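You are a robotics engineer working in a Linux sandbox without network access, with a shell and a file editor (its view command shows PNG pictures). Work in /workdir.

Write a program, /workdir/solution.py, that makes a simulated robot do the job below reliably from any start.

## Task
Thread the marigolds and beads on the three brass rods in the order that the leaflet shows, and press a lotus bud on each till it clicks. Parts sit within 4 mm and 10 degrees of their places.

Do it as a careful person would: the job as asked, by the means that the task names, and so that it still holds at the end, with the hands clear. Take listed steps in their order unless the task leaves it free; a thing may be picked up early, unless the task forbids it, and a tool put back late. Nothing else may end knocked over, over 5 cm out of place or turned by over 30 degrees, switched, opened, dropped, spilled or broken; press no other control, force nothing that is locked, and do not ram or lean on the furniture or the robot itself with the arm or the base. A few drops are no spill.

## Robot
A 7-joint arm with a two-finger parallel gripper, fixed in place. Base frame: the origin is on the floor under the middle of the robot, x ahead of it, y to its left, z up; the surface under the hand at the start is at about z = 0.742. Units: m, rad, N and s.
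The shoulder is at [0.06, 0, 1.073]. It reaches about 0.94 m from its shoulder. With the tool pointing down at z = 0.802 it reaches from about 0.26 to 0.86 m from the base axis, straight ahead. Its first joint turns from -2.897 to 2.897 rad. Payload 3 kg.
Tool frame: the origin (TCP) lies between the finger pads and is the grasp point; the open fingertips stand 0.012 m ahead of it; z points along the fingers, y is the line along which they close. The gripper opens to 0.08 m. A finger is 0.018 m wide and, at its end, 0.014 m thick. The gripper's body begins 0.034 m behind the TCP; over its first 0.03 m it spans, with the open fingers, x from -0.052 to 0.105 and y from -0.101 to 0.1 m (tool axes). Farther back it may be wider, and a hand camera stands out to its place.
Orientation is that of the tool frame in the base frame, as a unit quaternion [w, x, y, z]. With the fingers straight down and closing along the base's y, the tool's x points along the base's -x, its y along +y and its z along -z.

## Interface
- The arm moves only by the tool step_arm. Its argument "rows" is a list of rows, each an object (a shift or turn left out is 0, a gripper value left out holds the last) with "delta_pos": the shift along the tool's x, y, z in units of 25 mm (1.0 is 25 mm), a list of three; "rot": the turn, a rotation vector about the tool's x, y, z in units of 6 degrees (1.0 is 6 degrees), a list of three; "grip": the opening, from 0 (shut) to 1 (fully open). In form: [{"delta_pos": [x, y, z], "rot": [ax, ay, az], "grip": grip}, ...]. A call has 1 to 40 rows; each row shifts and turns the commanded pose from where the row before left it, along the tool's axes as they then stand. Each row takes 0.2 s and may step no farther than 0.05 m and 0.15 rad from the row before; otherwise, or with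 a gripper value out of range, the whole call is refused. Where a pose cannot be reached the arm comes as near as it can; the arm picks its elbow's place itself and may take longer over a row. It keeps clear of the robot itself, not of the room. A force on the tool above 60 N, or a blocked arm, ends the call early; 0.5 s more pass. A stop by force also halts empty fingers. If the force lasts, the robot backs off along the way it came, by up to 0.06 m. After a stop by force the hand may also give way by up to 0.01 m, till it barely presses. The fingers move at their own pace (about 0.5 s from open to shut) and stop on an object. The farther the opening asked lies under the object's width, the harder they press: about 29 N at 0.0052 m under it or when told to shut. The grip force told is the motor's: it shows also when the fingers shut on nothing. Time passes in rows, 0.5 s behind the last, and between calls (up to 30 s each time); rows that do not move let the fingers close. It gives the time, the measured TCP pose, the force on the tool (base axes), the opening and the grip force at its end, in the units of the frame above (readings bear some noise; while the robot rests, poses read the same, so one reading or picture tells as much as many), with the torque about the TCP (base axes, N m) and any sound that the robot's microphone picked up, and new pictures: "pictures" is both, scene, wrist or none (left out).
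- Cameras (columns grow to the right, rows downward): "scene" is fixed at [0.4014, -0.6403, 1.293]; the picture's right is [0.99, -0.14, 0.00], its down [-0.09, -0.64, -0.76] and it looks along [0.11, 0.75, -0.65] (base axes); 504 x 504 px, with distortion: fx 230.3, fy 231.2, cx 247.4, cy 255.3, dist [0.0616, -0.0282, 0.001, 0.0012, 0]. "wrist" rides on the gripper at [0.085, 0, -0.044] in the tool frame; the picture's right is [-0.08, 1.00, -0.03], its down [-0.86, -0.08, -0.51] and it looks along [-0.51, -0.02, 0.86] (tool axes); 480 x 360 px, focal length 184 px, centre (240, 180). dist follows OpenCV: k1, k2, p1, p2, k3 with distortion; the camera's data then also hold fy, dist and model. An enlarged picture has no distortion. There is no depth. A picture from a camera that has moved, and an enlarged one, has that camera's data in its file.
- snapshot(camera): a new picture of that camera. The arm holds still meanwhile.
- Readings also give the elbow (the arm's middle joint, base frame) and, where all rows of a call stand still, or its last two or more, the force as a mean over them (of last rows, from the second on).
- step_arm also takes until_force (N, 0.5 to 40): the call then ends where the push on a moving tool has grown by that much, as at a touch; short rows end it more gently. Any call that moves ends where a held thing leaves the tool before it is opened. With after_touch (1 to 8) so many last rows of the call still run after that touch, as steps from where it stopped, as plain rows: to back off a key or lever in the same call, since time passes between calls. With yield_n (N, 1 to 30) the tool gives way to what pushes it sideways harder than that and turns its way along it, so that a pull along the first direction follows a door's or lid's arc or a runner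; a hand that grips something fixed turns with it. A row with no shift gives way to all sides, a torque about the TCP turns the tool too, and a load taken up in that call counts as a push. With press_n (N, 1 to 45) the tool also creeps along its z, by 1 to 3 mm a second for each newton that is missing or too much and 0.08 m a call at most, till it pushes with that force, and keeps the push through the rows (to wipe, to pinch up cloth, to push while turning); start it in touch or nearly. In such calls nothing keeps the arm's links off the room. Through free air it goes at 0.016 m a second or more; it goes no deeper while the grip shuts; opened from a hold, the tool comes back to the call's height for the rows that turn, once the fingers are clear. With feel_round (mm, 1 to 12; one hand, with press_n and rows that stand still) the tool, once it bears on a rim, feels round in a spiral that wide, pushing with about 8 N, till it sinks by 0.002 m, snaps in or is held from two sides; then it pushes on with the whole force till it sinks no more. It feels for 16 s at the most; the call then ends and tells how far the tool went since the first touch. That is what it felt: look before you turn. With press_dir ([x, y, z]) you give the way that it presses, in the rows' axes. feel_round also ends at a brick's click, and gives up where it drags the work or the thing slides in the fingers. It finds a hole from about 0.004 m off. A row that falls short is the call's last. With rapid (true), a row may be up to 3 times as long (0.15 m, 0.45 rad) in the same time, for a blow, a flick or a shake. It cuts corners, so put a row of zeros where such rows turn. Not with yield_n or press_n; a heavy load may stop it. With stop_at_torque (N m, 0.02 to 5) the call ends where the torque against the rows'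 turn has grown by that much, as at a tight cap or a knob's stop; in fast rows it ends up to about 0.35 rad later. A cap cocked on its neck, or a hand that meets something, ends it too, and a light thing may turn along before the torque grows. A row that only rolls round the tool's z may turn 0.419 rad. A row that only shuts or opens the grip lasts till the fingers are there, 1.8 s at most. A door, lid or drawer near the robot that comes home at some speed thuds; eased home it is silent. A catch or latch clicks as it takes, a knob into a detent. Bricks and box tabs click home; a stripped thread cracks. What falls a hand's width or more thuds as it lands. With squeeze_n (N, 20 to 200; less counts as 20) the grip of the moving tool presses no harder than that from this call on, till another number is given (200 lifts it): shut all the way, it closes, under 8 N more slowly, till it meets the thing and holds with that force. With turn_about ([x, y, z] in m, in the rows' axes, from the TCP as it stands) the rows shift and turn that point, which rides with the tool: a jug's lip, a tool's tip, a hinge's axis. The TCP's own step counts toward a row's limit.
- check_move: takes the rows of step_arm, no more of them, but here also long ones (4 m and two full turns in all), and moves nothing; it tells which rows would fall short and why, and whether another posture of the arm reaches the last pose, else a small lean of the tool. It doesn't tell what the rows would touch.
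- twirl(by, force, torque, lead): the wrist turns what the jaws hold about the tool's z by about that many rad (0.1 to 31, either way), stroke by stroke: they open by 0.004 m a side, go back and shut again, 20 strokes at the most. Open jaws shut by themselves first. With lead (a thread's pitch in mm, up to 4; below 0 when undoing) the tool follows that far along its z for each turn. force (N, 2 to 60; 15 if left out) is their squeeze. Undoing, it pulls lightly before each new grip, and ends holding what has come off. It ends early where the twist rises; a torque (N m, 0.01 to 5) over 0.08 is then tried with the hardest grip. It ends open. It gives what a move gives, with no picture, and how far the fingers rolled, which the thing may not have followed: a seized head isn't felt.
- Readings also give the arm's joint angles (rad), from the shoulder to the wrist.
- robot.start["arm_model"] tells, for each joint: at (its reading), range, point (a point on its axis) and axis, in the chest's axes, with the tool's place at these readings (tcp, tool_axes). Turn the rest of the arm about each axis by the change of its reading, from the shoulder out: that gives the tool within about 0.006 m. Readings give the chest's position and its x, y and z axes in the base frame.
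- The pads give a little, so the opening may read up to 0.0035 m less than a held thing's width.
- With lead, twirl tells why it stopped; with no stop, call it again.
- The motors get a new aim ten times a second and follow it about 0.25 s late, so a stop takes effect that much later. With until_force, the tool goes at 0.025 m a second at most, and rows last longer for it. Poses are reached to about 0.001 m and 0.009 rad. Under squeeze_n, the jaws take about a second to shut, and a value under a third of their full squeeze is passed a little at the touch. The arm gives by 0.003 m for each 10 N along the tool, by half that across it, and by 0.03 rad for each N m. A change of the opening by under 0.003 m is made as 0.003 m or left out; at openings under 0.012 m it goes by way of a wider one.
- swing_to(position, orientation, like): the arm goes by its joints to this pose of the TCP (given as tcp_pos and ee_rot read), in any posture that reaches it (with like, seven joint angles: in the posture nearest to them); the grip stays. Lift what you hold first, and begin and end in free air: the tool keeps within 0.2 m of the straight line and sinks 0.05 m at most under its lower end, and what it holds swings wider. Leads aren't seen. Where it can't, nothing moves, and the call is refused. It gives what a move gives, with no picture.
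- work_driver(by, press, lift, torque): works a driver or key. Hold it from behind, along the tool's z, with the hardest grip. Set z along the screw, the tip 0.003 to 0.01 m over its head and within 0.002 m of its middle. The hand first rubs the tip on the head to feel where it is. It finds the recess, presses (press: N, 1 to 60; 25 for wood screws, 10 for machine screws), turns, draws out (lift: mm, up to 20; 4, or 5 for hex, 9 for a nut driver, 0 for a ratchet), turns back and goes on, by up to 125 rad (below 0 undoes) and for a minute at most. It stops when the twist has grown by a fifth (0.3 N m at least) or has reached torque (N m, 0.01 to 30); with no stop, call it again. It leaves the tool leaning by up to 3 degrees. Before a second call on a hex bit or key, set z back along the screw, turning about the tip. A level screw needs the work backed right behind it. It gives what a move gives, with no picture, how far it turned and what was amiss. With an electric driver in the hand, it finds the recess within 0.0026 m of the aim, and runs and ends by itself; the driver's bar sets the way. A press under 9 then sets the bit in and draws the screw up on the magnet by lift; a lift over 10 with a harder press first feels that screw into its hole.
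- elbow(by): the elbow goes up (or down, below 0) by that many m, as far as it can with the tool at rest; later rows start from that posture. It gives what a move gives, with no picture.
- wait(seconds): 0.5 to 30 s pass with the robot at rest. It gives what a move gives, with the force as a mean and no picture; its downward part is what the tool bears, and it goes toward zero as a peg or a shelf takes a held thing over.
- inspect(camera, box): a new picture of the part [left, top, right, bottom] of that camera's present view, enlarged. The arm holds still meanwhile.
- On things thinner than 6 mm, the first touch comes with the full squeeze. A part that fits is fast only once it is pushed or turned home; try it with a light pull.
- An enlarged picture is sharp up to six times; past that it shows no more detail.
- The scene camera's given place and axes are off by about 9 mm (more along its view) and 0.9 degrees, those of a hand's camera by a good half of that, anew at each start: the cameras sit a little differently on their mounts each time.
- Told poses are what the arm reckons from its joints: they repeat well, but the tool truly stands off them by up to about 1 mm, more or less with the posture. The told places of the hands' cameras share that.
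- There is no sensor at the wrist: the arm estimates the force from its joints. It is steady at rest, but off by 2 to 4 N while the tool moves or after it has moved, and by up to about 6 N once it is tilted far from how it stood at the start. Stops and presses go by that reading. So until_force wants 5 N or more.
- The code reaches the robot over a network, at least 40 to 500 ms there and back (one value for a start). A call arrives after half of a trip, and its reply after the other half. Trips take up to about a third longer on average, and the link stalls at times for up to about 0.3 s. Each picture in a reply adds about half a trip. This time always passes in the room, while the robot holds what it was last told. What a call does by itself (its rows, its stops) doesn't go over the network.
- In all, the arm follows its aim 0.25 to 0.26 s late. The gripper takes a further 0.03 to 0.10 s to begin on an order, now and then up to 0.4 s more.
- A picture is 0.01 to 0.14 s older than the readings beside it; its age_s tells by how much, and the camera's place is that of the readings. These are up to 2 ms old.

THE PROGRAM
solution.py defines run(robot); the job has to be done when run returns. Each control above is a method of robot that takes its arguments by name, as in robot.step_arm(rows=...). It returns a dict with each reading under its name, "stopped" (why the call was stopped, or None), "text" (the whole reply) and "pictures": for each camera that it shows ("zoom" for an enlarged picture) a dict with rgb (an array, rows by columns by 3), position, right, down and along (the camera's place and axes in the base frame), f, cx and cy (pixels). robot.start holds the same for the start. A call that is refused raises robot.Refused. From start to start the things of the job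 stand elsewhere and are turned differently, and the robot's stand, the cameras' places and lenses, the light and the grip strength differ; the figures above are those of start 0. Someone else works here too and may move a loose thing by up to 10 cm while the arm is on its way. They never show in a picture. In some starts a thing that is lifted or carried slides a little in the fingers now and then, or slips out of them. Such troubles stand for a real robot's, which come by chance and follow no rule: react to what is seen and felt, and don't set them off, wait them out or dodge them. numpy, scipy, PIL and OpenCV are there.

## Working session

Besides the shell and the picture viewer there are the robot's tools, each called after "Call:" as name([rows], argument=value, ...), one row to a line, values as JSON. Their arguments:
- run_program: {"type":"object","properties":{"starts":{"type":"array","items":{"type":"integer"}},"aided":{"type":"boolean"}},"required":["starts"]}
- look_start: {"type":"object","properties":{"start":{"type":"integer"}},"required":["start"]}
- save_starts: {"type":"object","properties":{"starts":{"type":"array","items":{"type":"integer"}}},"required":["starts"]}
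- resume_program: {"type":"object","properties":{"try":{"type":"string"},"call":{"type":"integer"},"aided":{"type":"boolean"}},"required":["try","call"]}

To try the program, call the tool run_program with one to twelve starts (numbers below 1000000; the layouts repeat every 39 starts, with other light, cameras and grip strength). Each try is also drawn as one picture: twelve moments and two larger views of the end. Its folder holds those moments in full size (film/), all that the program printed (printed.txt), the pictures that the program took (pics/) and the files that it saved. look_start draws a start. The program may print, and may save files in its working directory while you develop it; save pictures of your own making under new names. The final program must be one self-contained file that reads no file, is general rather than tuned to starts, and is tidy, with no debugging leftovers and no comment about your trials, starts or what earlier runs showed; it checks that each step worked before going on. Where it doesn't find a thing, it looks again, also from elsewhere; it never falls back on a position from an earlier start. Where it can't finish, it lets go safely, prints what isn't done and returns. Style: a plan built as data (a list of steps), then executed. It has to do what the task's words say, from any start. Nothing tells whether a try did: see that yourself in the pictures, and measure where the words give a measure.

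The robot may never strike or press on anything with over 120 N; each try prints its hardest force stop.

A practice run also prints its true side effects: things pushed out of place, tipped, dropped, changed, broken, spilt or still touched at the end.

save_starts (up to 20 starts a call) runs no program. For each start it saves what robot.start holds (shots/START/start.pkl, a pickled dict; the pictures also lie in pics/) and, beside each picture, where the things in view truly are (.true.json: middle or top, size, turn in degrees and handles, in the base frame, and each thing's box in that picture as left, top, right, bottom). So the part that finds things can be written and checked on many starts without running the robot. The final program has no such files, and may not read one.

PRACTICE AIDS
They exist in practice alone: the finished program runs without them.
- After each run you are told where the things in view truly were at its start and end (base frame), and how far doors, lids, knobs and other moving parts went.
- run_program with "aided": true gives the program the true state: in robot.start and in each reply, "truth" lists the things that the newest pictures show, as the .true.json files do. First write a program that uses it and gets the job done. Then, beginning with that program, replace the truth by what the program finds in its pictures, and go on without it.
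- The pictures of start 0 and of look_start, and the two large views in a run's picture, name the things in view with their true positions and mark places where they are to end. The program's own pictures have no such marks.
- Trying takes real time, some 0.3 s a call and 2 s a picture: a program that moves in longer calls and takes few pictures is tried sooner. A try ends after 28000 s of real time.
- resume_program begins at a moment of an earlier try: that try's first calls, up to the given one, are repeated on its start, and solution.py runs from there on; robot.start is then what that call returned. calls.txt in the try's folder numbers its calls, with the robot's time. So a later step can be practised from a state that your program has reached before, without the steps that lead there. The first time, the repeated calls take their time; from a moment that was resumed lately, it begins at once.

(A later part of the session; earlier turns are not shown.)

```bash
cd /workdir && wc -l src/*.py && cat dev/mk.sh && cat src/10_base.py src/20_view.py src/30_fit.py
```

```text
   73 src/10_base.py
   91 src/20_view.py
  137 src/30_fit.py
   70 src/40_plinth.py
   91 src/50_leaflet.py
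  223 src/60_parts.py
  163 src/70_arm.py
  234 src/80_bench.py
  465 src/90_job.py
 1547 total
#!/bin/bash
cd /workdir
if [ "$1" = final ]; then cat src/*.py | grep -v '#DEV' > solution.py; else cat src/*.py dev/wrap.py > solution.py; echo "$1" >> solution.py; fi
python -c "import ast;ast.parse(open('solution.py').read())"; wc -l solution.py
"""Thread marigolds and beads on three rods as the leaflet shows, and cap each rod with a bud."""

from collections import Counter
from dataclasses import dataclass

import cv2
import numpy as np
from scipy import ndimage
from scipy.optimize import least_squares
from scipy.spatial.transform import Rotation

UP = np.array([0.0, 0.0, 1.0])
SHOULDER = np.array([0.06, 0.0, 1.073])
ROUGH_TABLE = 0.742

# Sizes of the kit (m). All are multiplied by the scale that is measured on the plinth.
PLINTH = np.array([0.084, 0.26, 0.022])
ROD_PLACES = np.array([0.088, 0.0, -0.088])  # left, middle, right
ROD_HEIGHTS = np.array([0.1228, 0.191, 0.1228])
BOARD = 0.008
SOCKET_DEPTH = 0.012
HEIGHT = {"marigold": 0.036, "bead": 0.016, "bud": 0.050}
WIDTH = {"marigold": 0.049, "bead": 0.023, "bud": 0.029}
SHAPE = {"orange": "marigold", "yellow": "marigold", "white": "marigold", "bead": "bead", "bud": "bud"}


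class GiveUp(Exception):
    """The job cannot be carried on."""


# ---------------------------------------------------------------- geometry

def unit(v):
    return v / np.maximum(np.linalg.norm(v, axis=-1, keepdims=True), 1e-12)


def length(v):
    return np.linalg.norm(v, axis=-1)


def turn(vector):
    return Rotation.from_rotvec(vector).as_matrix()


def turn_z(angle):
    return turn(np.multiply.outer(angle, UP))


def wrap(angle, about=0.0):
    return (angle - about + np.pi) % (2 * np.pi) - np.pi + about


def azimuth(p):
    return np.arctan2(p[..., 1] - SHOULDER[1], p[..., 0] - SHOULDER[0])


def radius(p):
    return length(p[..., :2] - SHOULDER[:2])


def polar(angle, reach, height):
    return np.array([SHOULDER[0] + reach * np.cos(angle), reach * np.sin(angle), height])


def attitude(yaw, pitch=0.0):
    """Tool axes: fingers down and camera looking along yaw, then the fingers leant that way by pitch."""
    return turn_z(yaw) @ turn(np.multiply.outer(pitch, [0.0, -1.0, 0.0])) @ np.diag([-1.0, 1.0, -1.0])


def grid(*axes):
    return np.stack(np.meshgrid(*axes, indexing="ij"), -1)


# ---------------------------------------------------------------- pictures

class View:
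    """A picture with its camera. Colours are balanced so that the table is grey."""

    def __init__(self, picture, tool=np.eye(3), mount=np.zeros(6), white=np.ones(3)):
        self.raw = np.asarray(picture["rgb"])
        self.size = np.array(self.raw.shape[1::-1])
        self.f = np.array([picture["f"], picture.get("fy") or picture["f"]])
        self.centre = np.array([picture["cx"], picture["cy"]])
        self.dist = np.array(picture.get("dist", np.zeros(5)), float)
        self.told_place = np.array(picture["position"], float)
        self.told_axes = np.array([picture["right"], picture["down"], picture["along"]], float).T
        self.tool, self.white = tool, white
        self.remount(mount)

    def remount(self, mount):
        """Correct the told camera pose by a shift and a turn, both in tool axes."""
        self.place = self.told_place + self.tool @ mount[:3]
        self.axes = self.tool @ turn(mount[3:]) @ self.tool.T @ self.told_axes

    def project(self, points):
        local = (points - self.place) @ self.axes
        flat = local[..., :2] / np.maximum(local[..., 2:], 1e-4)
        if self.dist.any():
            r2 = np.minimum((flat ** 2).sum(-1, keepdims=True), 3.0)
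            flat = flat * (1 + self.dist[0] * r2 + self.dist[1] * r2 ** 2)
        return flat * self.f + self.centre

    def rays(self, pixels):
        flat = (np.asarray(pixels, float) - self.centre) / self.f
        return unit(np.concatenate([flat, np.ones_like(flat[..., :1])], -1) @ self.axes.T)

    def at_height(self, pixels, height):
        rays = self.rays(pixels)
        return self.place + rays * (height - self.place[2]) / np.minimum(rays[..., 2:], -1e-3)

    def pixels_per_metre(self, point):
        return self.f[0] / np.maximum((point - self.place) @ self.axes[:, 2], 1e-3)

    def shows(self, points, margin=2):
        pixels = self.project(points)
        return ((pixels > margin) & (pixels < self.size - margin)).all(-1)

    def colour(self, pixels):
        """Balanced colour (0 to about 1) at an array of pixel positions."""
        where = np.clip(pixels, -9, 9000).astype(np.float32).reshape(-1, pixels.shape[-2], 2) - 0.5
        rgb = cv2.remap(self.raw.astype(np.float32), where, None, cv2.INTER_LINEAR, borderMode=cv2.BORDER_REPLICATE)
        return rgb.reshape(*pixels.shape[:-1], 3) / (255 * self.white)

    def colour_of(self, points):
        return self.colour(self.project(points))

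    def image(self, blur):
        return cv2.GaussianBlur(self.raw.astype(np.float32), (0, 0), blur) / (255 * self.white)

    def table_white(self, near):
        """Colour cast, from the table around a point."""
        span = np.linspace(-0.25, 0.25, 40)
        points = grid(near[0] + span, near[1] + span, [ROUGH_TABLE]).reshape(-1, 3)
        rgb = self.colour_of(points[self.shows(points)]) * self.white
        rgb = rgb[(rgb.max(1) < 0.98) & (rgb.min(1) > 0.12)]
        casts = rgb / rgb.mean(1, keepdims=True)
        alike = length(casts[:, None] - casts[None]) < 0.03
        return casts[alike[alike.sum(1).argmax()]].mean(0)


def chroma(rgb):
    return np.moveaxis(rgb / (rgb.max(-1, keepdims=True) + 0.04), -1, 0)


def redness(rgb):
    r, g, b = chroma(rgb)
    return r - g - 1.2 * np.maximum(g - b, 0)


def goldness(rgb):
    r, g, b = chroma(rgb)
    return np.minimum(r, g) - b - 2 * np.maximum(g - r, 0)


def greenness(rgb):
    r, g, b = chroma(rgb)
    return g - np.maximum(r, b)


def pinkness(rgb):
    r, g, b = chroma(rgb)
    return np.minimum(r - g, 3 * (b - g) + 0.1)


# ---------------------------------------------------------------- fitting shapes to pictures

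@dataclass
class Piece:
    """A convex piece of a thing. Its tint is a colour measure that steps down at its outline."""
    points: np.ndarray
    tint: callable
    noise: float = 0.0002  # how rough the outline is (m)
    samples: int = 48
    counts: callable = None  # tells which points of the outline can be relied on


def lathe(profile, sides=40):
    """Points of a turned shape, from (radius, height) pairs."""
    angles = np.linspace(0, 2 * np.pi, sides, endpoint=False)
    return np.array([[r * np.cos(a), r * np.sin(a), h] for r, h in profile for a in angles])


def block(low, high):
    return grid(*zip(low, high)).reshape(-1, 3)


def outline(view, piece, place):
    """Evenly spread points of a piece's outline: on the piece, in the picture, and their normals."""
    pixels = view.project(place(piece.points))
    ring = cv2.convexHull(pixels.astype(np.float32), returnPoints=False)[:, 0]
    ring = np.append(ring, ring[0])
    sides = np.diff(pixels[ring], axis=0)
    run = np.append(0, np.cumsum(length(sides)))
    at = np.interp((np.arange(piece.samples) + 0.5) * run[-1] / piece.samples, run, np.arange(len(ring)))
    side, share = np.minimum(at.astype(int), len(sides) - 1), (at % 1)[:, None]
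    points = piece.points[ring[side]] * (1 - share) + piece.points[ring[side + 1]] * share
    keep = view.shows(place(points), 4)
    if piece.counts:
        keep &= piece.counts(points)
    return points[keep], view.project(place(points[keep])), unit(sides[side[keep]])[:, ::-1] * [1, -1]


def find_edges(view, piece, place, reach):
    """Look for the piece's edge up to reach (m) either side of its outline."""
    points, pixels, normals = outline(view, piece, place)
    if len(points) < 3:
        return None
    density = view.pixels_per_metre(place(points))
    span = max(reach * np.median(density), 2.0)
    width = max(span / 8, 1.0)
    offsets = np.arange(-span - 3 * width, span + 3 * width, 0.5)
    lines = pixels[:, None] + offsets[:, None] * normals[:, None]
    across = (normals[:, ::-1] * [1, -1])[:, None]
    tint = piece.tint(np.mean([view.colour(lines + k * across) for k in (-1.5, 0, 1.5)], axis=0))
    steps = -5 * width * ndimage.gaussian_filter1d(tint, 2 * width, axis=1, order=1, mode="nearest")
    steps = length(steps) if steps.ndim == 3 else steps
    best = (steps * np.where(abs(offsets) <= span, 1 - 0.5 * (offsets / span) ** 2, 0)).argmax(1)
    before, peak, after = (steps[np.arange(len(best)), np.clip(best + k, 0, len(offsets) - 1)] for k in (-1, 0, 1))
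    shift = np.clip(0.5 * (after - before) / np.maximum(2 * peak - before - after, 1e-9), -1, 1)
    found = pixels + (offsets[best] + 0.5 * shift)[:, None] * normals
    clear = (peak > 0.06) & (peak >= before) & (peak >= after)
    return points, found, normals, clear / np.hypot(piece.noise * density, 0.5)


def fit_outlines(sightings, place, guess, spread, reaches):
    """Fit a pose to (view, piece) pairs. place(pose, points) sets the points out in the room.

    Gives the pose and the share of the outlines on which an edge was seen.
    """
    guess = np.array(guess, float)
    pose = guess

    def misses(pose):
        return np.concatenate([((view.project(place(pose, points)) - found) * normals).sum(1) * weights
                               for view, (points, found, normals, weights) in edges])

    def residuals(change):
        miss = misses(guess + change * spread)
        return np.append(np.sign(miss) * np.sqrt(np.log1p((miss / slack) ** 2)) * slack / 2, change)

    for reach in reaches:
        edges = [(view, find_edges(view, piece, lambda p: place(pose, p), reach)) for view, piece in sightings]
        edges = [(view, edge) for view, edge in edges if edge is not None]
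        if not edges:
            return guess, 0.0
        slack = max(1.0, reach / 0.001)
        pose = guess + least_squares(residuals, (pose - guess) / spread, method="lm", ftol=1e-4).x * spread
    weights = np.concatenate([edge[3] for _, edge in edges])
    return pose, np.mean((weights > 0) & (abs(misses(pose)) < 2.5))


def slide_outlines(view, pieces, place, span):
    """Slide the outlines over the picture by up to span (m). Gives the best shift (pixels) and its score."""
    density = float(view.pixels_per_metre(place(pieces[0].points.mean(0))))
    far, blur = int(min(span * density, 200)), max(1.0, 0.00015 * density)
    image = view.image(blur)
    score = 0
    for piece in pieces:
        tint = np.atleast_3d(piece.tint(image))
        down, right = (np.pad(g * 2.5 * blur, ((far, far), (far, far), (0, 0))) for g in np.gradient(tint, axis=(0, 1)))
        _, pixels, normals = outline(view, piece, place)
        for (u, v), normal in zip(pixels.astype(int), normals):
            window = np.s_[v:v + 2 * far + 1, u:u + 2 * far + 1]
            step = -normal[0] * right[window] - normal[1] * down[window]
            step = length(step) if step.shape[2] > 1 else step[..., 0]
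            score = score + np.tanh(step / 0.15) / len(pixels) / len(pieces)
    if np.ndim(score) == 0:
        return np.zeros(2), 0.0
    return np.array(np.unravel_index(score.argmax(), score.shape))[::-1] - far, score.max()


def find_mount(views):
    """How the hand's camera truly sits, from points that several of its pictures share."""
    sift = cv2.SIFT_create(900, contrastThreshold=0.01, enable_precise_upscale=True)
    marks = [sift.detectAndCompute(cv2.cvtColor(view.raw, cv2.COLOR_RGB2GRAY), None) for view in views]
    pairs = []
    for i, (spots_a, looks_a) in enumerate(marks):
        for j, (spots_b, looks_b) in enumerate(marks[:i]):
            both = np.array([(spots_a[m.queryIdx].pt, spots_b[m.trainIdx].pt)
                             for m, rival in cv2.BFMatcher().knnMatch(looks_a, looks_b, k=2)
                             if m.distance < 0.7 * rival.distance]).reshape(-1, 2, 2) + 0.5
            pairs.append((views[i], views[j], both[length(both[:, 0] - both[:, 1]) > 3]))

    def misses(mount):
        for view in views:
            view.remount(mount)
        out = []
        for a, b, both in pairs:
            ray_a, ray_b, base = a.rays(both[:, 0]), b.rays(both[:, 1]), b.place - a.place
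            lever = np.hypot(length(np.cross(base, ray_a)), length(np.cross(base, ray_b))) + 1e-9
            out.append(np.cross(ray_a, ray_b) @ base / lever * a.f[0])
        return np.concatenate(out)

    mount = np.zeros(6)
    for limit in (8, 2, 0.8):
        keep = abs(misses(mount)) < limit
        mount = least_squares(lambda m: np.append(misses(m)[keep], 10 * m), mount,
                              loss="cauchy", f_scale=limit / 4, x_scale=0.01).x
    return mount
```

```bash
cd /workdir && cat src/40_plinth.py src/50_leaflet.py
```

```text
# ---------------------------------------------------------------- the plinth and its rods

def locate_plinth(views, near, span):
    """Best place (x, y, yaw) for the plinth's red top around a point, and how well it matches."""
    cell = 0.004
    offsets = np.arange(-span - 0.16, span + 0.16, cell)
    points = grid(near[0] + offsets, near[1] + offsets, [near[2] + 0.015])[:, :, 0]
    shown = [view.shows(points) for view in views]
    red = sum(np.clip(redness(view.colour_of(points)) / 0.15 - 0.6, 0, 1) * seen for view, seen in zip(views, shown))
    red = (red / np.maximum(sum(shown), 1)).astype(np.float32)
    around = grid(*[np.arange(-40, 41) * cell] * 2)
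    allowed = (length(points[..., :2] - near[:2]) < span) & (radius(points) > 0.25) & (radius(points) < 0.8)
    best = (-1, None)
    for yaw in np.radians(np.arange(0, 180, 3)):
        beyond = (abs(around @ turn_z(yaw)[:2, :2]) - PLINTH[:2] / 2).max(-1)
        top, rim = beyond < 0, (beyond > 0.004) & (beyond < 0.024)
        match = cv2.filter2D(red, -1, (top / top.sum() - rim / rim.sum()).astype(np.float32)) * allowed
        spot = points[np.unravel_index(match.argmax(), match.shape)]
        if match.max() > best[0]:
            best = (match.max(), np.array([spot[0], spot[1], wrap(2 * yaw, 2 * azimuth(spot)) / 2]))
    return best[1], best[0]


def on_plinth(pose, points):
    """Points of the plinth in the room. Its pose is x, y, the table's height, yaw and scale."""
    return pose[:3] + pose[4] * points @ turn_z(pose[3]).T


def brightness(rgb):
    return np.log(rgb[..., :2].mean(-1) + 0.05)


def contrast(rgb):
    r, g, b = chroma(rgb)
    return np.stack([r - g, g - b, 0.4 * brightness(rgb)], -1)


def sight_tip(view, near, scale, bare, span):
    """Pixel of a rod's tip that is expected near a point, and how sure that is (0 to 1)."""
    cone = [(ROD_RADIUS, -bare), (ROD_RADIUS, -ROD_TAPER), (ROD_END, 0)]
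    pieces = [Piece(lathe(cone), contrast, counts=lambda p: (p[:, 2] > 1e-4 - bare) & (p[:, 2] < -ROD_TAPER)),
              Piece(lathe(cone[1:]), contrast, counts=lambda p: (p[:, 2] > 1e-4 - ROD_TAPER) & (p[:, 2] < -1e-4)),
              Piece(lathe(cone[2:]), brightness, samples=24, counts=lambda p: p @ (view.place - near) > 0)]
    shift, score = slide_outlines(view, pieces, lambda p: near + scale * p, span)
    tip = view.at_height(view.project(near) + shift, near[2])
    shift, _ = fit_outlines([(view, piece) for piece in pieces], lambda d, p: tip + view.axes[:, :2] @ d + scale * p,
                            np.zeros(2), 0.002, (0.0005,))
    return view.project(tip + view.axes[:, :2] @ shift), score


def fit_rods(sightings, pose, mount):
    """Refine the plinth's pose and the camera's mount from (view, rod, pixel) sightings of the tips."""
    def misses(x):
        out = []
        for view, rod, pixel in sightings:
            view.remount(x[5:])
            tip = on_plinth(x[:5], ROD_TIPS[rod])
            out.append((view.project(tip) - pixel) / view.pixels_per_metre(tip) / 0.00025)
        return np.append(out, (x[5:] - mount) / np.repeat([0.0008, 0.002], 3))

    fit = least_squares(misses, np.append(pose, mount), loss="soft_l1", f_scale=2)
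    fit = least_squares(misses, fit.x, loss="cauchy", f_scale=3)
    return fit.x[:5], fit.x[5:], 0.00025 * length(fit.fun[:-6].reshape(-1, 2))


ROD_RADIUS, ROD_TAPER, ROD_END = 0.0025, 0.005, 0.001
ROD_TIPS = np.c_[np.zeros(3), ROD_PLACES, ROD_HEIGHTS]
SLAB = Piece(block(PLINTH * [-0.5, -0.5, 0], PLINTH * [0.5, 0.5, 1]), lambda rgb: np.clip(redness(rgb), 0.03, 0.3), noise=0.0008, samples=80)


# ---------------------------------------------------------------- the leaflet

SHEET = Piece(block([-0.21, 0, 0], [0.21, 0.297, 0]), contrast, noise=0.001, samples=80)
PANEL = Piece(block([0.009, 0.016, 0], [0.193, 0.075, 0]), redness, noise=0.001)  # the maroon plan view
LEAN = 1.11


def on_sheet(pose, points):
    """Points (across, up) of the sheet in the room. Its pose is its foot's middle, yaw, lean and scale."""
    across, up = np.array([0, -1.0, 0]), np.array([np.cos(pose[4]), 0, np.sin(pose[4])])
    return pose[:3] + pose[5] * points[..., :2] @ np.array([across, up]) @ turn_z(pose[3]).T


def find_leaflet(views, plinth):
    """The leaflet's pose, found by its maroon panel, and how well that panel matches (0 to 1)."""
    middle, half = PANEL.points.mean(0)[:2], np.ptp(PANEL.points, axis=0)[:2] / 2
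    probes = grid(np.linspace(-1.12, 1.12, 12), np.linspace(-1.35, 1.35, 6)).reshape(-1, 2)
    inside = abs(probes).max(1) < 1
    weights = np.where(inside, 1 / inside.sum(), -1 / (~inside).sum())
    inked = []
    for view in views:
        r, g, b = chroma(view.image(0.7))
        slab = cover(view, on_plinth(plinth, SLAB.points * [1.2, 1.06, 1]))
        maroon = (r - g > 0.25) & (r - g > 3 * abs(g - b)) & ~slab
        inked.append(np.pad(maroon | ((r - b > 0.3) & ndimage.binary_dilation(maroon, iterations=8)), 1))

    def best_of(centres, yaws):
        best = (-np.inf, None, None)
        for yaw in yaws:
            points = centres.reshape(-1, 1, 3) + on_sheet(np.array([0, 0, 0, yaw, LEAN, 1]), probes * half)
            match = 0
            for view, ink in zip(views, inked):
                columns, rows = np.moveaxis(np.clip(view.project(points) + 1, 0, view.size + 1).astype(int), -1, 0)
                match += ink[rows, columns] @ weights / len(views)
            if match.max() > best[0]:
                best = (match.max(), centres.reshape(-1, 3)[match.argmax()], yaw)
        return best

    centre = plinth[:3] + UP * middle[1] * np.sin(LEAN)
    _, centre, yaw = best_of(centre + grid(*[np.arange(-0.54, 0.55, 0.012)] * 2, [0]), plinth[3] + np.arange(-1.05, 1.1, 0.15))
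    match, centre, yaw = best_of(centre + grid(*[np.arange(-0.021, 0.022, 0.003)] * 2, [0]), yaw + np.arange(-0.15, 0.16, 0.025))
    pose = np.append(centre, [yaw, LEAN, 1])
    pose[:3] -= on_sheet(pose, middle) - centre
    pose, _ = fit_outlines([(view, piece) for view in views for piece in (PANEL, SHEET)], on_sheet, pose,
                           np.array([0.01, 0.01, 0.002, 0.05, 0.01, 0.005]), (0.008, 0.004))
    return pose, match


INKS = {"orange": (0.55, 0.28), "yellow": (0.22, 0.62), "white": (0.02, 0.03), "bead": (0.28, 0.40)}
FINISHED_PICTURE = np.array([-0.10, 0.05])


def blobs(mask, least):
    """Middles (row, column) of a mask's patches of at least that many cells, the largest first."""
    _, _, stats, middles = cv2.connectedComponentsWithStats(mask.astype(np.uint8))
    return [middles[k, ::-1] for k in 1 + np.argsort(-stats[1:, 4]) if stats[k, 4] >= least]


def read_order(view, leaflet):
    """The kinds of parts on each rod of the leaflet's finished picture, from the bottom up; None if unclear."""
    cell = 0.0004
    page = FINISHED_PICTURE + grid(np.arange(-0.07, 0.07, cell), np.arange(-0.04, 0.046, cell))
    rgb = view.colour_of(on_sheet(leaflet, page))
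    paper = np.median(rgb, axis=(0, 1))
    rgb = cv2.GaussianBlur(rgb / paper, (0, 0), 1.5)
    buds = blobs((pinkness(rgb) > 0.3) & (rgb[..., 0] > 0.6), 40)
    if len(buds) < 3:
        return None
    buds = sorted((page[0, 0] + cell * middle for middle in buds[:3]), key=lambda bud: bud[0])
    drawn = (buds[2][0] - buds[0][0]) / (ROD_PLACES[0] - ROD_PLACES[2])

    def best_below(bud, depth, room):
        """The least mismatch for the stack under a depth, with its kinds."""
        if room < 0.003:
            return (0.0 if room > -0.003 else np.inf), []
        options = []
        for shape in ("marigold", "bead"):
            spots = grid(*[[-0.2, 0, 0.2]] * 2) * [WIDTH[shape], HEIGHT[shape]] - [0, depth + HEIGHT[shape] / 2]
            ink = contrast(view.colour_of(on_sheet(leaflet, bud + drawn * spots)) / paper)[..., :2]
            miss, kind = min((length(ink - INKS[k]).mean(), k) for k in INKS if SHAPE[k] == shape)
            rest, kinds = best_below(bud, depth + HEIGHT[shape], room - HEIGHT[shape])
            options.append((rest + miss * HEIGHT[shape], kinds + [kind]))
        return min(options)

    rooms = ROD_HEIGHTS - PLINTH[2] - SOCKET_DEPTH
    stacks = [best_below(bud, 0.029, room) for bud, room in zip(buds, rooms)]
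    if any(miss > 0.15 * room for (miss, _), room in zip(stacks, rooms)):
        return None
    return [kinds for _, kinds in stacks]
```

```bash
cd /workdir && cat src/60_parts.py src/70_arm.py
```

```text
# ---------------------------------------------------------------- loose parts

@dataclass(eq=False)
class Part:
    kind: str
    centre: np.ndarray
    axis: np.ndarray  # points up once the part is on its rod
    tried: tuple = ()  # tool attitudes in which taking it has failed
    eyes: tuple = ()  # places from which the camera has seen it there

    @property
    def shape(self):
        return SHAPE[self.kind]

    @property
    def confirmed(self):
        return any(length(eye - self.eyes[0]) > 0.06 for eye in self.eyes)


def upright_to(axis):
    """The shortest turn that takes the vertical to an axis."""
    hinge = np.cross(UP, axis + [1e-9, 0, 0])
    return turn(unit(hinge) * np.arctan2(length(hinge), axis[..., 2])[..., None])


def peaks(score, least, apart):
    """Cells where a score has its local tops, the highest first."""
    score = ndimage.gaussian_filter(score, 1)
    tops = np.argwhere((score == ndimage.maximum_filter(score, 2 * apart + 1)) & (score > least))
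    kept = []
    for top in sorted(tops, key=lambda cell: -score[tuple(cell)]):
        if all(length(top - other) > apart for other in kept):
            kept.append(top)
    return [tuple(top) for top in kept]


def cover(view, points):
    """Mask of what a convex set of points hides in a picture."""
    mask = np.zeros(view.raw.shape[:2], np.uint8)
    points = points[(points - view.place) @ view.axes[:, 2] > 0.01]
    if len(points) > 2:
        cv2.fillConvexPoly(mask, cv2.convexHull(np.clip(view.project(points), -3e4, 3e4).astype(np.int32)), 1)
    return mask > 0


QUARTER = np.linspace(0, np.pi / 2, 7)
BEAD_BODY = lathe([(0.0062 + 0.0053 * np.cos(a), side * (0.0027 + 0.0053 * np.sin(a))) for a in QUARTER for side in (1, -1)])
BUD_BODY = lathe([(0.008, -0.013), (0.0122, -0.009), (0.0146, -0.002), (0.013, 0.006), (0.0072, 0.016), (0.001, 0.025)])
BUD_SOCKET = lathe([(0.0092, -0.025), (0.0092, -0.013)])


def bud_pose(view, near, table, scale):
    """Centre and axis of the bud seen near a point: it stands, or lies pointing any way."""
    image = view.image(1)
    pink, green = redness(image) > 0.17, greenness(image) > 0.12
    around = cover(view, near + block([-0.035] * 3, [0.035] * 3))
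    best = (-np.inf, None, None)
    for axis in [UP, *turn_z(np.radians(np.arange(0, 360, 15)))[:, :, 0]]:
        height = table + scale * (BOARD + HEIGHT["bud"] / 2 if axis[2] else WIDTH["bud"] / 2)
        centre = view.at_height(view.project(near), height + 0.004 * axis[2]) - 0.004 * axis
        body, socket = (cover(view, centre + scale * piece @ upright_to(axis).T) for piece in (BUD_BODY, BUD_SOCKET))
        match = 2 * ((body & pink) | (socket & green)).sum() - (body | socket).sum()
        if match > best[0]:
            best = (match, centre, axis)
    return best[1:]


def petal_masks(rgb):
    r, g, b = chroma(rgb)
    return {"orange": (r - b > 0.6) & (g < 0.64 * r) & (g > b + 0.08),
            "yellow": (r - b > 0.55) & (g >= 0.64 * r),
            "white": (abs(r - b) < 0.3) & (abs(r - g) < 0.15)}


def find_parts(view, plinth, hidden):
    """Rough poses of the loose parts in a picture, leaving out the pixels under the mask hidden."""
    cell, table, scale = 0.001, plinth[2], plinth[4]
    corners = view.at_height(grid([0, view.size[0]], [0, view.size[1]]).reshape(-1, 2), table)
    middle = view.at_height(view.centre, table)
    low, high = np.maximum(corners.min(0), middle - 0.35), np.minimum(corners.max(0), middle + 0.35)
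    points = grid(np.arange(low[0], high[0], cell), np.arange(low[1], high[1], cell), [table + 0.02])[:, :, 0]
    pixels = view.project(points)
    columns, rows = np.moveaxis(np.clip(pixels, 0, view.size - 1).astype(int), -1, 0)
    shown = view.shows(points) & ~hidden[rows, columns]
    rgb = cv2.GaussianBlur(view.colour(pixels), (0, 0), 0.7)
    r, g, b = chroma(rgb)

    def share(mask, inner, outer):
        reach = length(grid(*[np.arange(-int(outer / cell) - 3, int(outer / cell) + 4) * cell / scale] * 2))
        ring = ((reach >= inner) & (reach <= outer)).astype(np.float32)
        return cv2.filter2D((mask & shown).astype(np.float32), -1, ring / ring.sum(), borderType=cv2.BORDER_CONSTANT)

    def at(spot, height):
        return view.at_height(pixels[spot], table + scale * height)

    green, gold = greenness(rgb) > 0.13, goldness(rgb) > 0.3
    on_slab = cover(view, on_plinth(plinth, SLAB.points * [1.2, 1.06, 1]))[rows, columns]
    pink = np.where(on_slab, pinkness(rgb) > 0.45, (redness(rgb) > 0.3) & (g < b + 0.06))
    plain = share((abs(r - g) < 0.35) & (abs(g - b) < 0.3) & ~green, 0.03, 0.045) > 0.25
    ground = ndimage.uniform_filter(rgb[..., 1], 5)
    ruffled = ndimage.uniform_filter(abs(rgb[..., 1] - ground), 5) > 0.015 * ground
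    petals = petal_masks(rgb)
    petals["white"] &= ruffled
    parts = []
    blooms = {kind: share(mask, 0.008, 0.016) for kind, mask in petals.items()}
    for spot in peaks((share(green, 0.003, 0.0055) - 2 * share(green, 0.009, 0.012)) * plain, 0.4, 20):
        centre = at(spot, BOARD / 2 + HEIGHT["marigold"]) - UP * scale * HEIGHT["marigold"] / 2
        body = view.at_height(view.project(centre + 0.006 * UP), table + 0.02)
        body = tuple(np.clip((body - low)[:2] / cell, 0, np.subtract(shown.shape, 1)).astype(int))
        kind = max(blooms, key=lambda k: blooms[k][body])
        if blooms[kind][body] > 0.55 and share(pink, 0, 0.025)[spot] < 0.03:
            parts.append(Part(kind, centre, UP))
    for spot in peaks((share(pink, 0, 0.011) - share(pink, 0.026, 0.03)) * plain, 0.35, 20):
        parts.append(Part("bud", *bud_pose(view, points[spot], table, scale)))
    gold &= share(share(petals["orange"] | petals["yellow"] | green, 0, 0.019) > 0.85, 0, 0.021) < 1e-3
    for spot in peaks((share(gold, 0.003, 0.011) - 1.5 * share(gold, 0.016, 0.02)) * plain, 0.35, 14):
        parts.append(Part("bead", at(spot, (BOARD + HEIGHT["bead"]) / 2), UP))
    margin = 0.02 * view.pixels_per_metre(middle)
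    return [part for part in parts if view.shows(part.centre, margin)]


def capped(tint, low, high):
    return lambda rgb: np.clip(tint(rgb), low, high)


def saturation(rgb):
    r, _, b = chroma(rgb)
    return r - b


BLOOM = lathe([(0.006 + 0.0184 * np.cos(a), side * 0.0170 * np.sin(a)) for a in QUARTER for side in (1, -1)])
EYELET = lathe([(0.0061, 0.0155), (0.0053, 0.018)])


def pieces_of(kind, towards):
    """The pieces by which a part is measured, seen from a direction (in the part's own axes)."""
    if kind == "bud":
        def beside_body(points):
            offset = points - [0, 0, -0.002]
            return (points[:, 2] < -0.016) & ((length(np.cross(offset, towards)) > 0.0155) | (offset @ towards > 0))
        return [Piece(BUD_BODY, capped(redness, 0, 0.5), noise=0.0005),
                Piece(BUD_SOCKET, capped(greenness, -0.1, 0.25), counts=beside_body)]
    near_end = [1, 1, np.sign(towards[2])]
    if kind == "bead":
        pieces = [Piece(BEAD_BODY, capped(saturation, 0.1, 0.8))]
    else:
        pieces = [Piece(BLOOM, contrast if kind == "white" else capped(saturation, 0.3, 0.8), noise=0.0015),
                  Piece(EYELET * near_end, capped(greenness, -0.3, 0.25))]
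    bore = lathe([(0.0033, HEIGHT[SHAPE[kind]] / 2 - 0.0017)]) * near_end
    return pieces + [Piece(bore, lambda rgb: -brightness(rgb), samples=24)] * bool(abs(towards[2]) > 0.65)


def measure_part(views, part, scale, spread, reaches, frame=np.eye(3), squash=None):
    """The part's pose as the views show it, and the share of its outline that was seen.

    spread tells how far it may have shifted and turned (three values each) along the frame's axes.
    For a gripped part, squash tells about how much of its width is left along the second of them.
    """
    axes = upright_to(part.axis)

    def tilt(change):
        return turn(frame @ change[3:6]) @ axes

    def place(change, points):
        size = scale * (1 + change[6]) * frame * [1, change[7], 1] @ frame.T
        return part.centre + frame @ change[:3] + points @ tilt(change).T @ size

    sightings = [(view, piece) for view in views for piece in pieces_of(part.kind, unit(view.place - part.centre) @ axes)]
    change, seen = fit_outlines(sightings, place, np.append(np.zeros(7), squash or 1),
                                np.append(spread, [0.004, 0.03 if squash else 0.001]), reaches)
    return Part(part.kind, part.centre + frame @ change[:3], tilt(change)[:, 2]), seen


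def sight_eyelet(view, near, scale, span):
    """Where the top of an upright marigold's eyelet is, within span of a point, and how sure that is (0 to 1)."""
    piece = Piece(EYELET - UP * HEIGHT["marigold"] / 2, capped(greenness, -0.3, 0.25))
    shift, score = slide_outlines(view, [piece], lambda points: near + scale * points, span)
    return view.at_height(view.project(near) + shift, near[2]), score


def shows_part(view, part, scale):
    """Whether a picture has the colours of an upright part where that part should be."""
    def colours(points):
        return image[cover(view, part.centre + scale * points)]

    if not view.shows(part.centre, 10):
        return False
    image = view.image(1)
    if part.kind == "bud":
        log('sits', (redness(colours(0.8 * BUD_BODY)) > 0.17).mean().round(2), ask=part)  #DEV
        return (redness(colours(0.8 * BUD_BODY)) > 0.17).mean() > 0.6 and (greenness(colours(0.8 * BUD_BODY)) > 0.12).mean() < 0.03
    if part.kind == "bead":
        body = colours(0.8 * BEAD_BODY)
        log('sits', (goldness(body) > 0.25).mean().round(2), (greenness(body) > 0.12).mean().round(3), ask=part)  #DEV
        return (goldness(body) > 0.25).mean() > 0.5 and (greenness(body) > 0.12).mean() < 0.03
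    log('sits', (greenness(colours(EYELET)) > 0.12).mean().round(2), petal_masks(colours(0.8 * BLOOM))[part.kind].mean().round(2), ask=part)  #DEV
    return (greenness(colours(EYELET)) > 0.12).mean() > 0.2 and petal_masks(colours(0.8 * BLOOM))[part.kind].mean() > 0.4


def is_wood(rgb):
    r, g, b = chroma(rgb)
    return (r - b > 0.12) & (r - g > 0.06) & (r - g < 0.4) & (g - b < 0.3)


def lies_on_board(view, part, table):
    ring = np.append(part.centre[:2], table + BOARD) + lathe([(0.5 * WIDTH[part.shape] + 0.007, 0)])
    return is_wood(view.colour_of(ring)).mean() > 0.45


def find_clutter(view, near, table):
    """Spheres (x, y, z, radius) over the boards and the cloth that lie around a point."""
    offsets = np.arange(-0.15, 0.15, 0.005)
    points = grid(near[0] + offsets, near[1] + offsets, [table + BOARD])[:, :, 0]
    rgb = cv2.blur(view.colour_of(points), (2, 2))
    r, g, _ = chroma(rgb)
    wood = is_wood(rgb) & (length(points - near) < 0.07)
    spheres = []
    for mask, least, size in ((wood, 3, BOARD / 2), (g - r > 0.15, 6, 0.02)):
        spots = points[ndimage.binary_opening(mask & view.shows(points), np.ones((least, least)))]
        spheres.append(np.c_[spots[:, :2], np.full((len(spots), 2), [table + size, size])])
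    return np.concatenate(spheres)


# ---------------------------------------------------------------- the arm

# Spheres round the wrist and forearm: how far back from the wrist, how far to the side, radius.
FOREARM = np.array([[0, 0, 0.056], [0, 0.04, 0.056], [0, 0.082, 0.056], [0.06, 0.09, 0.04], [0.12, 0.08, 0.04],
                    [0.18, 0.05, 0.052], [0.22, 0, 0.062], [0.30, 0, 0.062]])


class Arm:
    """The robot's motions, readings and hand camera."""

    def __init__(self, robot):
        self.robot = robot
        self.model = {name: np.array(value) for name, value in robot.start["arm_model"].items()}
        self.chest = np.array(robot.start["chest position"])
        self.clicked = False
        self.read(robot.start)
        self.mount = np.zeros(6)
        self.white = {"wrist": np.ones(3), "zoom": np.ones(3)}
        picture = dict(robot.start["pictures"]["wrist"])
        picture["position"] = picture["position"] - self.place
        picture.update({name: picture[name] @ self.axes for name in ("position", "right", "down", "along")})
        self.camera = View(picture)  # in the tool's frame

    def read(self, reply):
        w, x, y, z = reply["ee_rot"]
        self.place, self.axes = np.array(reply["tcp_pos"]), Rotation.from_quat([x, y, z, w]).as_matrix()
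        self.joints, self.opening = np.array(reply["joint angles"]), reply["grip_width"]
        heard = " ".join(line for line in reply["text"].splitlines() if "heard" in line)
        self.clicked |= "snap" in heard or "click" in heard
        return reply

    def view(self, reply, name):
        return View(reply["pictures"][name], self.axes, self.mount, self.white[name])

    def snapshot(self):
        return self.view(self.robot.snapshot(camera="wrist"), "wrist")

    def zoom(self, point, around):
        """An enlarged picture of what lies within a distance around a point."""
        point = (point - self.place) @ self.axes - self.mount[:3]
        half = np.clip(around * self.camera.pixels_per_metre(point), 30, 178)
        middle = np.clip(self.camera.project(point), half / 2, self.camera.size - half / 2)
        box = np.r_[np.maximum(middle - half, 0), np.minimum(middle + half, self.camera.size)]
        return self.view(self.robot.inspect(camera="wrist", box=[int(edge) for edge in box]), "zoom")

    def chain(self, joints):
        """For rows of joint angles: each joint's point and axis, and the tool's place and axes."""
        axes, shift = np.eye(3)[None], np.tile(self.chest, (len(joints), 1))
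        points, hinges = [], []
        for point, hinge, angle in zip(self.model["point"], self.model["axis"], (joints - self.model["at"]).T):
            points.append(shift + axes @ point)
            axes = axes @ turn(np.outer(angle, hinge))
            hinges.append(axes @ hinge)
            shift = points[-1] - axes @ point
        return np.stack(points, 1), np.stack(hinges, 1), shift + axes @ self.model["tcp"], axes @ self.model["tool_axes"]

    def postures(self, places, axes):
        """Elbow-up joint angles for rows of tool poses, and how strained each is (inf: out of reach)."""
        middle, half = self.model["range"].mean(1), np.ptp(self.model["range"], axis=1) / 2
        joints = np.tile([0, 0.3, 0, 2.0, 0, 0.9, 0], (len(places), 1))
        joints[:, 0] = azimuth(places)
        joints[:, 6] = wrap(azimuth(places) - heading(axes), middle[6])
        for _ in range(14):
            points, hinges, place, tool = self.chain(joints)
            miss = np.c_[places - place, 0.2 * Rotation.from_matrix(axes @ tool.transpose(0, 2, 1)).as_rotvec()]
            rates = np.concatenate([np.cross(hinges, place[:, None] - points), 0.2 * hinges], -1)
            wanted = np.clip(joints, middle - half + 0.2, middle + half - 0.2)
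            pull = np.where(wanted != joints, 0.05, 0)
            wanted[:, 2], pull[:, 2] = 0, 1e-4
            normal = rates @ rates.transpose(0, 2, 1) + (pull + 1e-4)[:, None] * np.eye(7)
            step = np.linalg.solve(normal, rates @ miss[..., None] + (pull * (wanted - joints))[..., None])[..., 0]
            joints = joints + step / np.maximum(abs(step).max(1, keepdims=True) / 0.5, 1)
        margin = half - abs(joints - middle)
        stretch = length(points[:, 4] - SHOULDER)
        strain = joints[:, 2] ** 2 + 0.2 * joints[:, 4] ** 2 + np.exp(1 - margin / 0.2).sum(1) + np.exp((stretch - 0.7) / 0.015)
        return joints, np.where((length(miss) < 0.004) & (margin.min(1) > 0.1) & (stretch < 0.7165), strain, np.inf)

    def swing(self, place, axes, joints):
        x, y, z, w = Rotation.from_matrix(axes).as_quat()
        try:
            self.read(self.robot.swing_to(position=place.tolist(), orientation=[w, x, y, z], like=joints.tolist()))
        except self.robot.Refused:
            return self.move(place, axes)
        return self.is_at(place, axes)

    def is_at(self, place, axes):
        return length(self.place - place) < 0.004 and Rotation.from_matrix(self.axes.T @ axes).magnitude() < 0.04

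    def move(self, place, axes=None, pace=0.035, **options):
        """Go straight to a pose, by at most pace (m) a row. Tells whether the tool got there."""
        axes = self.axes if axes is None else axes
        shift, twist = place - self.place, Rotation.from_matrix(self.axes.T @ axes).as_rotvec()
        count = int(np.clip(np.ceil(max(length(shift) / pace, length(twist) / 0.12)), 1, 40))
        rows = [{"delta_pos": (shift / count @ self.axes @ turn(twist * k / count) / 0.025).tolist(),
                 "rot": (twist / count / np.radians(6)).tolist()} for k in range(count)]
        reply = self.read(self.robot.step_arm(rows=rows, **options))
        return not reply["stopped"] and self.is_at(place, axes)

    def feel(self, place, axes=None, force=6):
        """Go slowly, and stop at a touch."""
        return self.move(place, axes, pace=0.0045, until_force=force)

    def rise(self, height):
        """Go straight up to a height. Tells whether the tool got there, or nearly."""
        for _ in range(3):
            if self.place[2] < height - 0.004:
                self.move(np.append(self.place[:2], height))
        return self.place[2] > height - 0.015

    def jaws(self, opening, **options):
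        self.read(self.robot.step_arm(rows=[{"grip": float(np.clip(opening / 0.08, 0, 1))}], **options))


def heading(axes):
    """The yaw of a tool attitude once its lean is taken out."""
    return np.arctan2(-axes[..., 1, 0] - axes[..., 0, 1], axes[..., 1, 1] - axes[..., 0, 0])


def hand_boxes(opening):
    """Boxes (low, high) around the hand in tool axes: the fingertips first."""
    gap = opening / 2
    return np.array([[[-0.009, gap, -0.010], [0.009, gap + 0.014, 0.012]],
                     [[-0.009, -gap - 0.014, -0.010], [0.009, -gap, 0.012]],
                     [[-0.011, gap, -0.034], [0.011, gap + 0.026, -0.012]],
                     [[-0.011, -gap - 0.026, -0.034], [0.011, -gap, -0.012]],
                     [[-0.034, -0.102, -0.155], [0.032, 0.102, -0.034]],  # body
                     [[-0.053, -0.020, -0.100], [0.000, 0.020, -0.044]],  # bracket
                     [[0.000, -0.020, -0.100], [0.090, 0.020, -0.044]],  # camera
                     [[0.080, -0.022, -0.100], [0.115, 0.022, -0.055]],
                     [[-0.046, -0.046, -0.290], [0.046, 0.046, -0.100]]])  # wrist


def hand_clearance(places, axes, opening, spheres):
    """For rows of tool poses, the gap between the hand and the nearest of some spheres."""
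    gaps = np.full(len(places), 0.2)
    if len(spheres):
        local = ((spheres[:, :3] - places[:, None]) @ axes).astype(np.float32)
        for low, high in hand_boxes(opening).astype(np.float32):
            outside = np.maximum(np.maximum(low - local, local - high), 0)
            gaps = np.minimum(gaps, (np.sqrt(np.einsum("nmk,nmk->nm", outside, outside)) - spheres[:, 3]).min(1))
    return gaps


def sight_clearance(eyes, point, spheres):
    """For rows of camera places, the gap between the line of sight to a point and the nearest of some spheres."""
    lines, offsets = eyes - point, spheres[:, :3] - point
    along = np.clip(lines @ offsets.T / length(lines)[:, None] ** 2, 0, 1)
    return (length(offsets - along[..., None] * lines[:, None]) - spheres[:, 3]).min(1)


def link_clearance(points, hinges, spheres, floor):
    """For rows of joint points and axes, the gap between the wrist or forearm and the spheres or the table."""
    back, aside, size = FOREARM.T
    spots = points[:, None, 4] - back[:, None] * hinges[:, None, 4] + aside[:, None] * hinges[:, None, 5]
    gaps = (length(spots[:, :, None] - spheres[:, :3]) - spheres[:, 3]).min(2)
    return (np.minimum(gaps, spots[..., 2] - floor) - size).min(1)


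def lowest(axes, boxes):
    """For rows of tool axes, how far some of the hand's boxes reach below the TCP."""
    return -(axes[:, 2] @ np.concatenate([block(*box) for box in boxes]).T).min(1)
```

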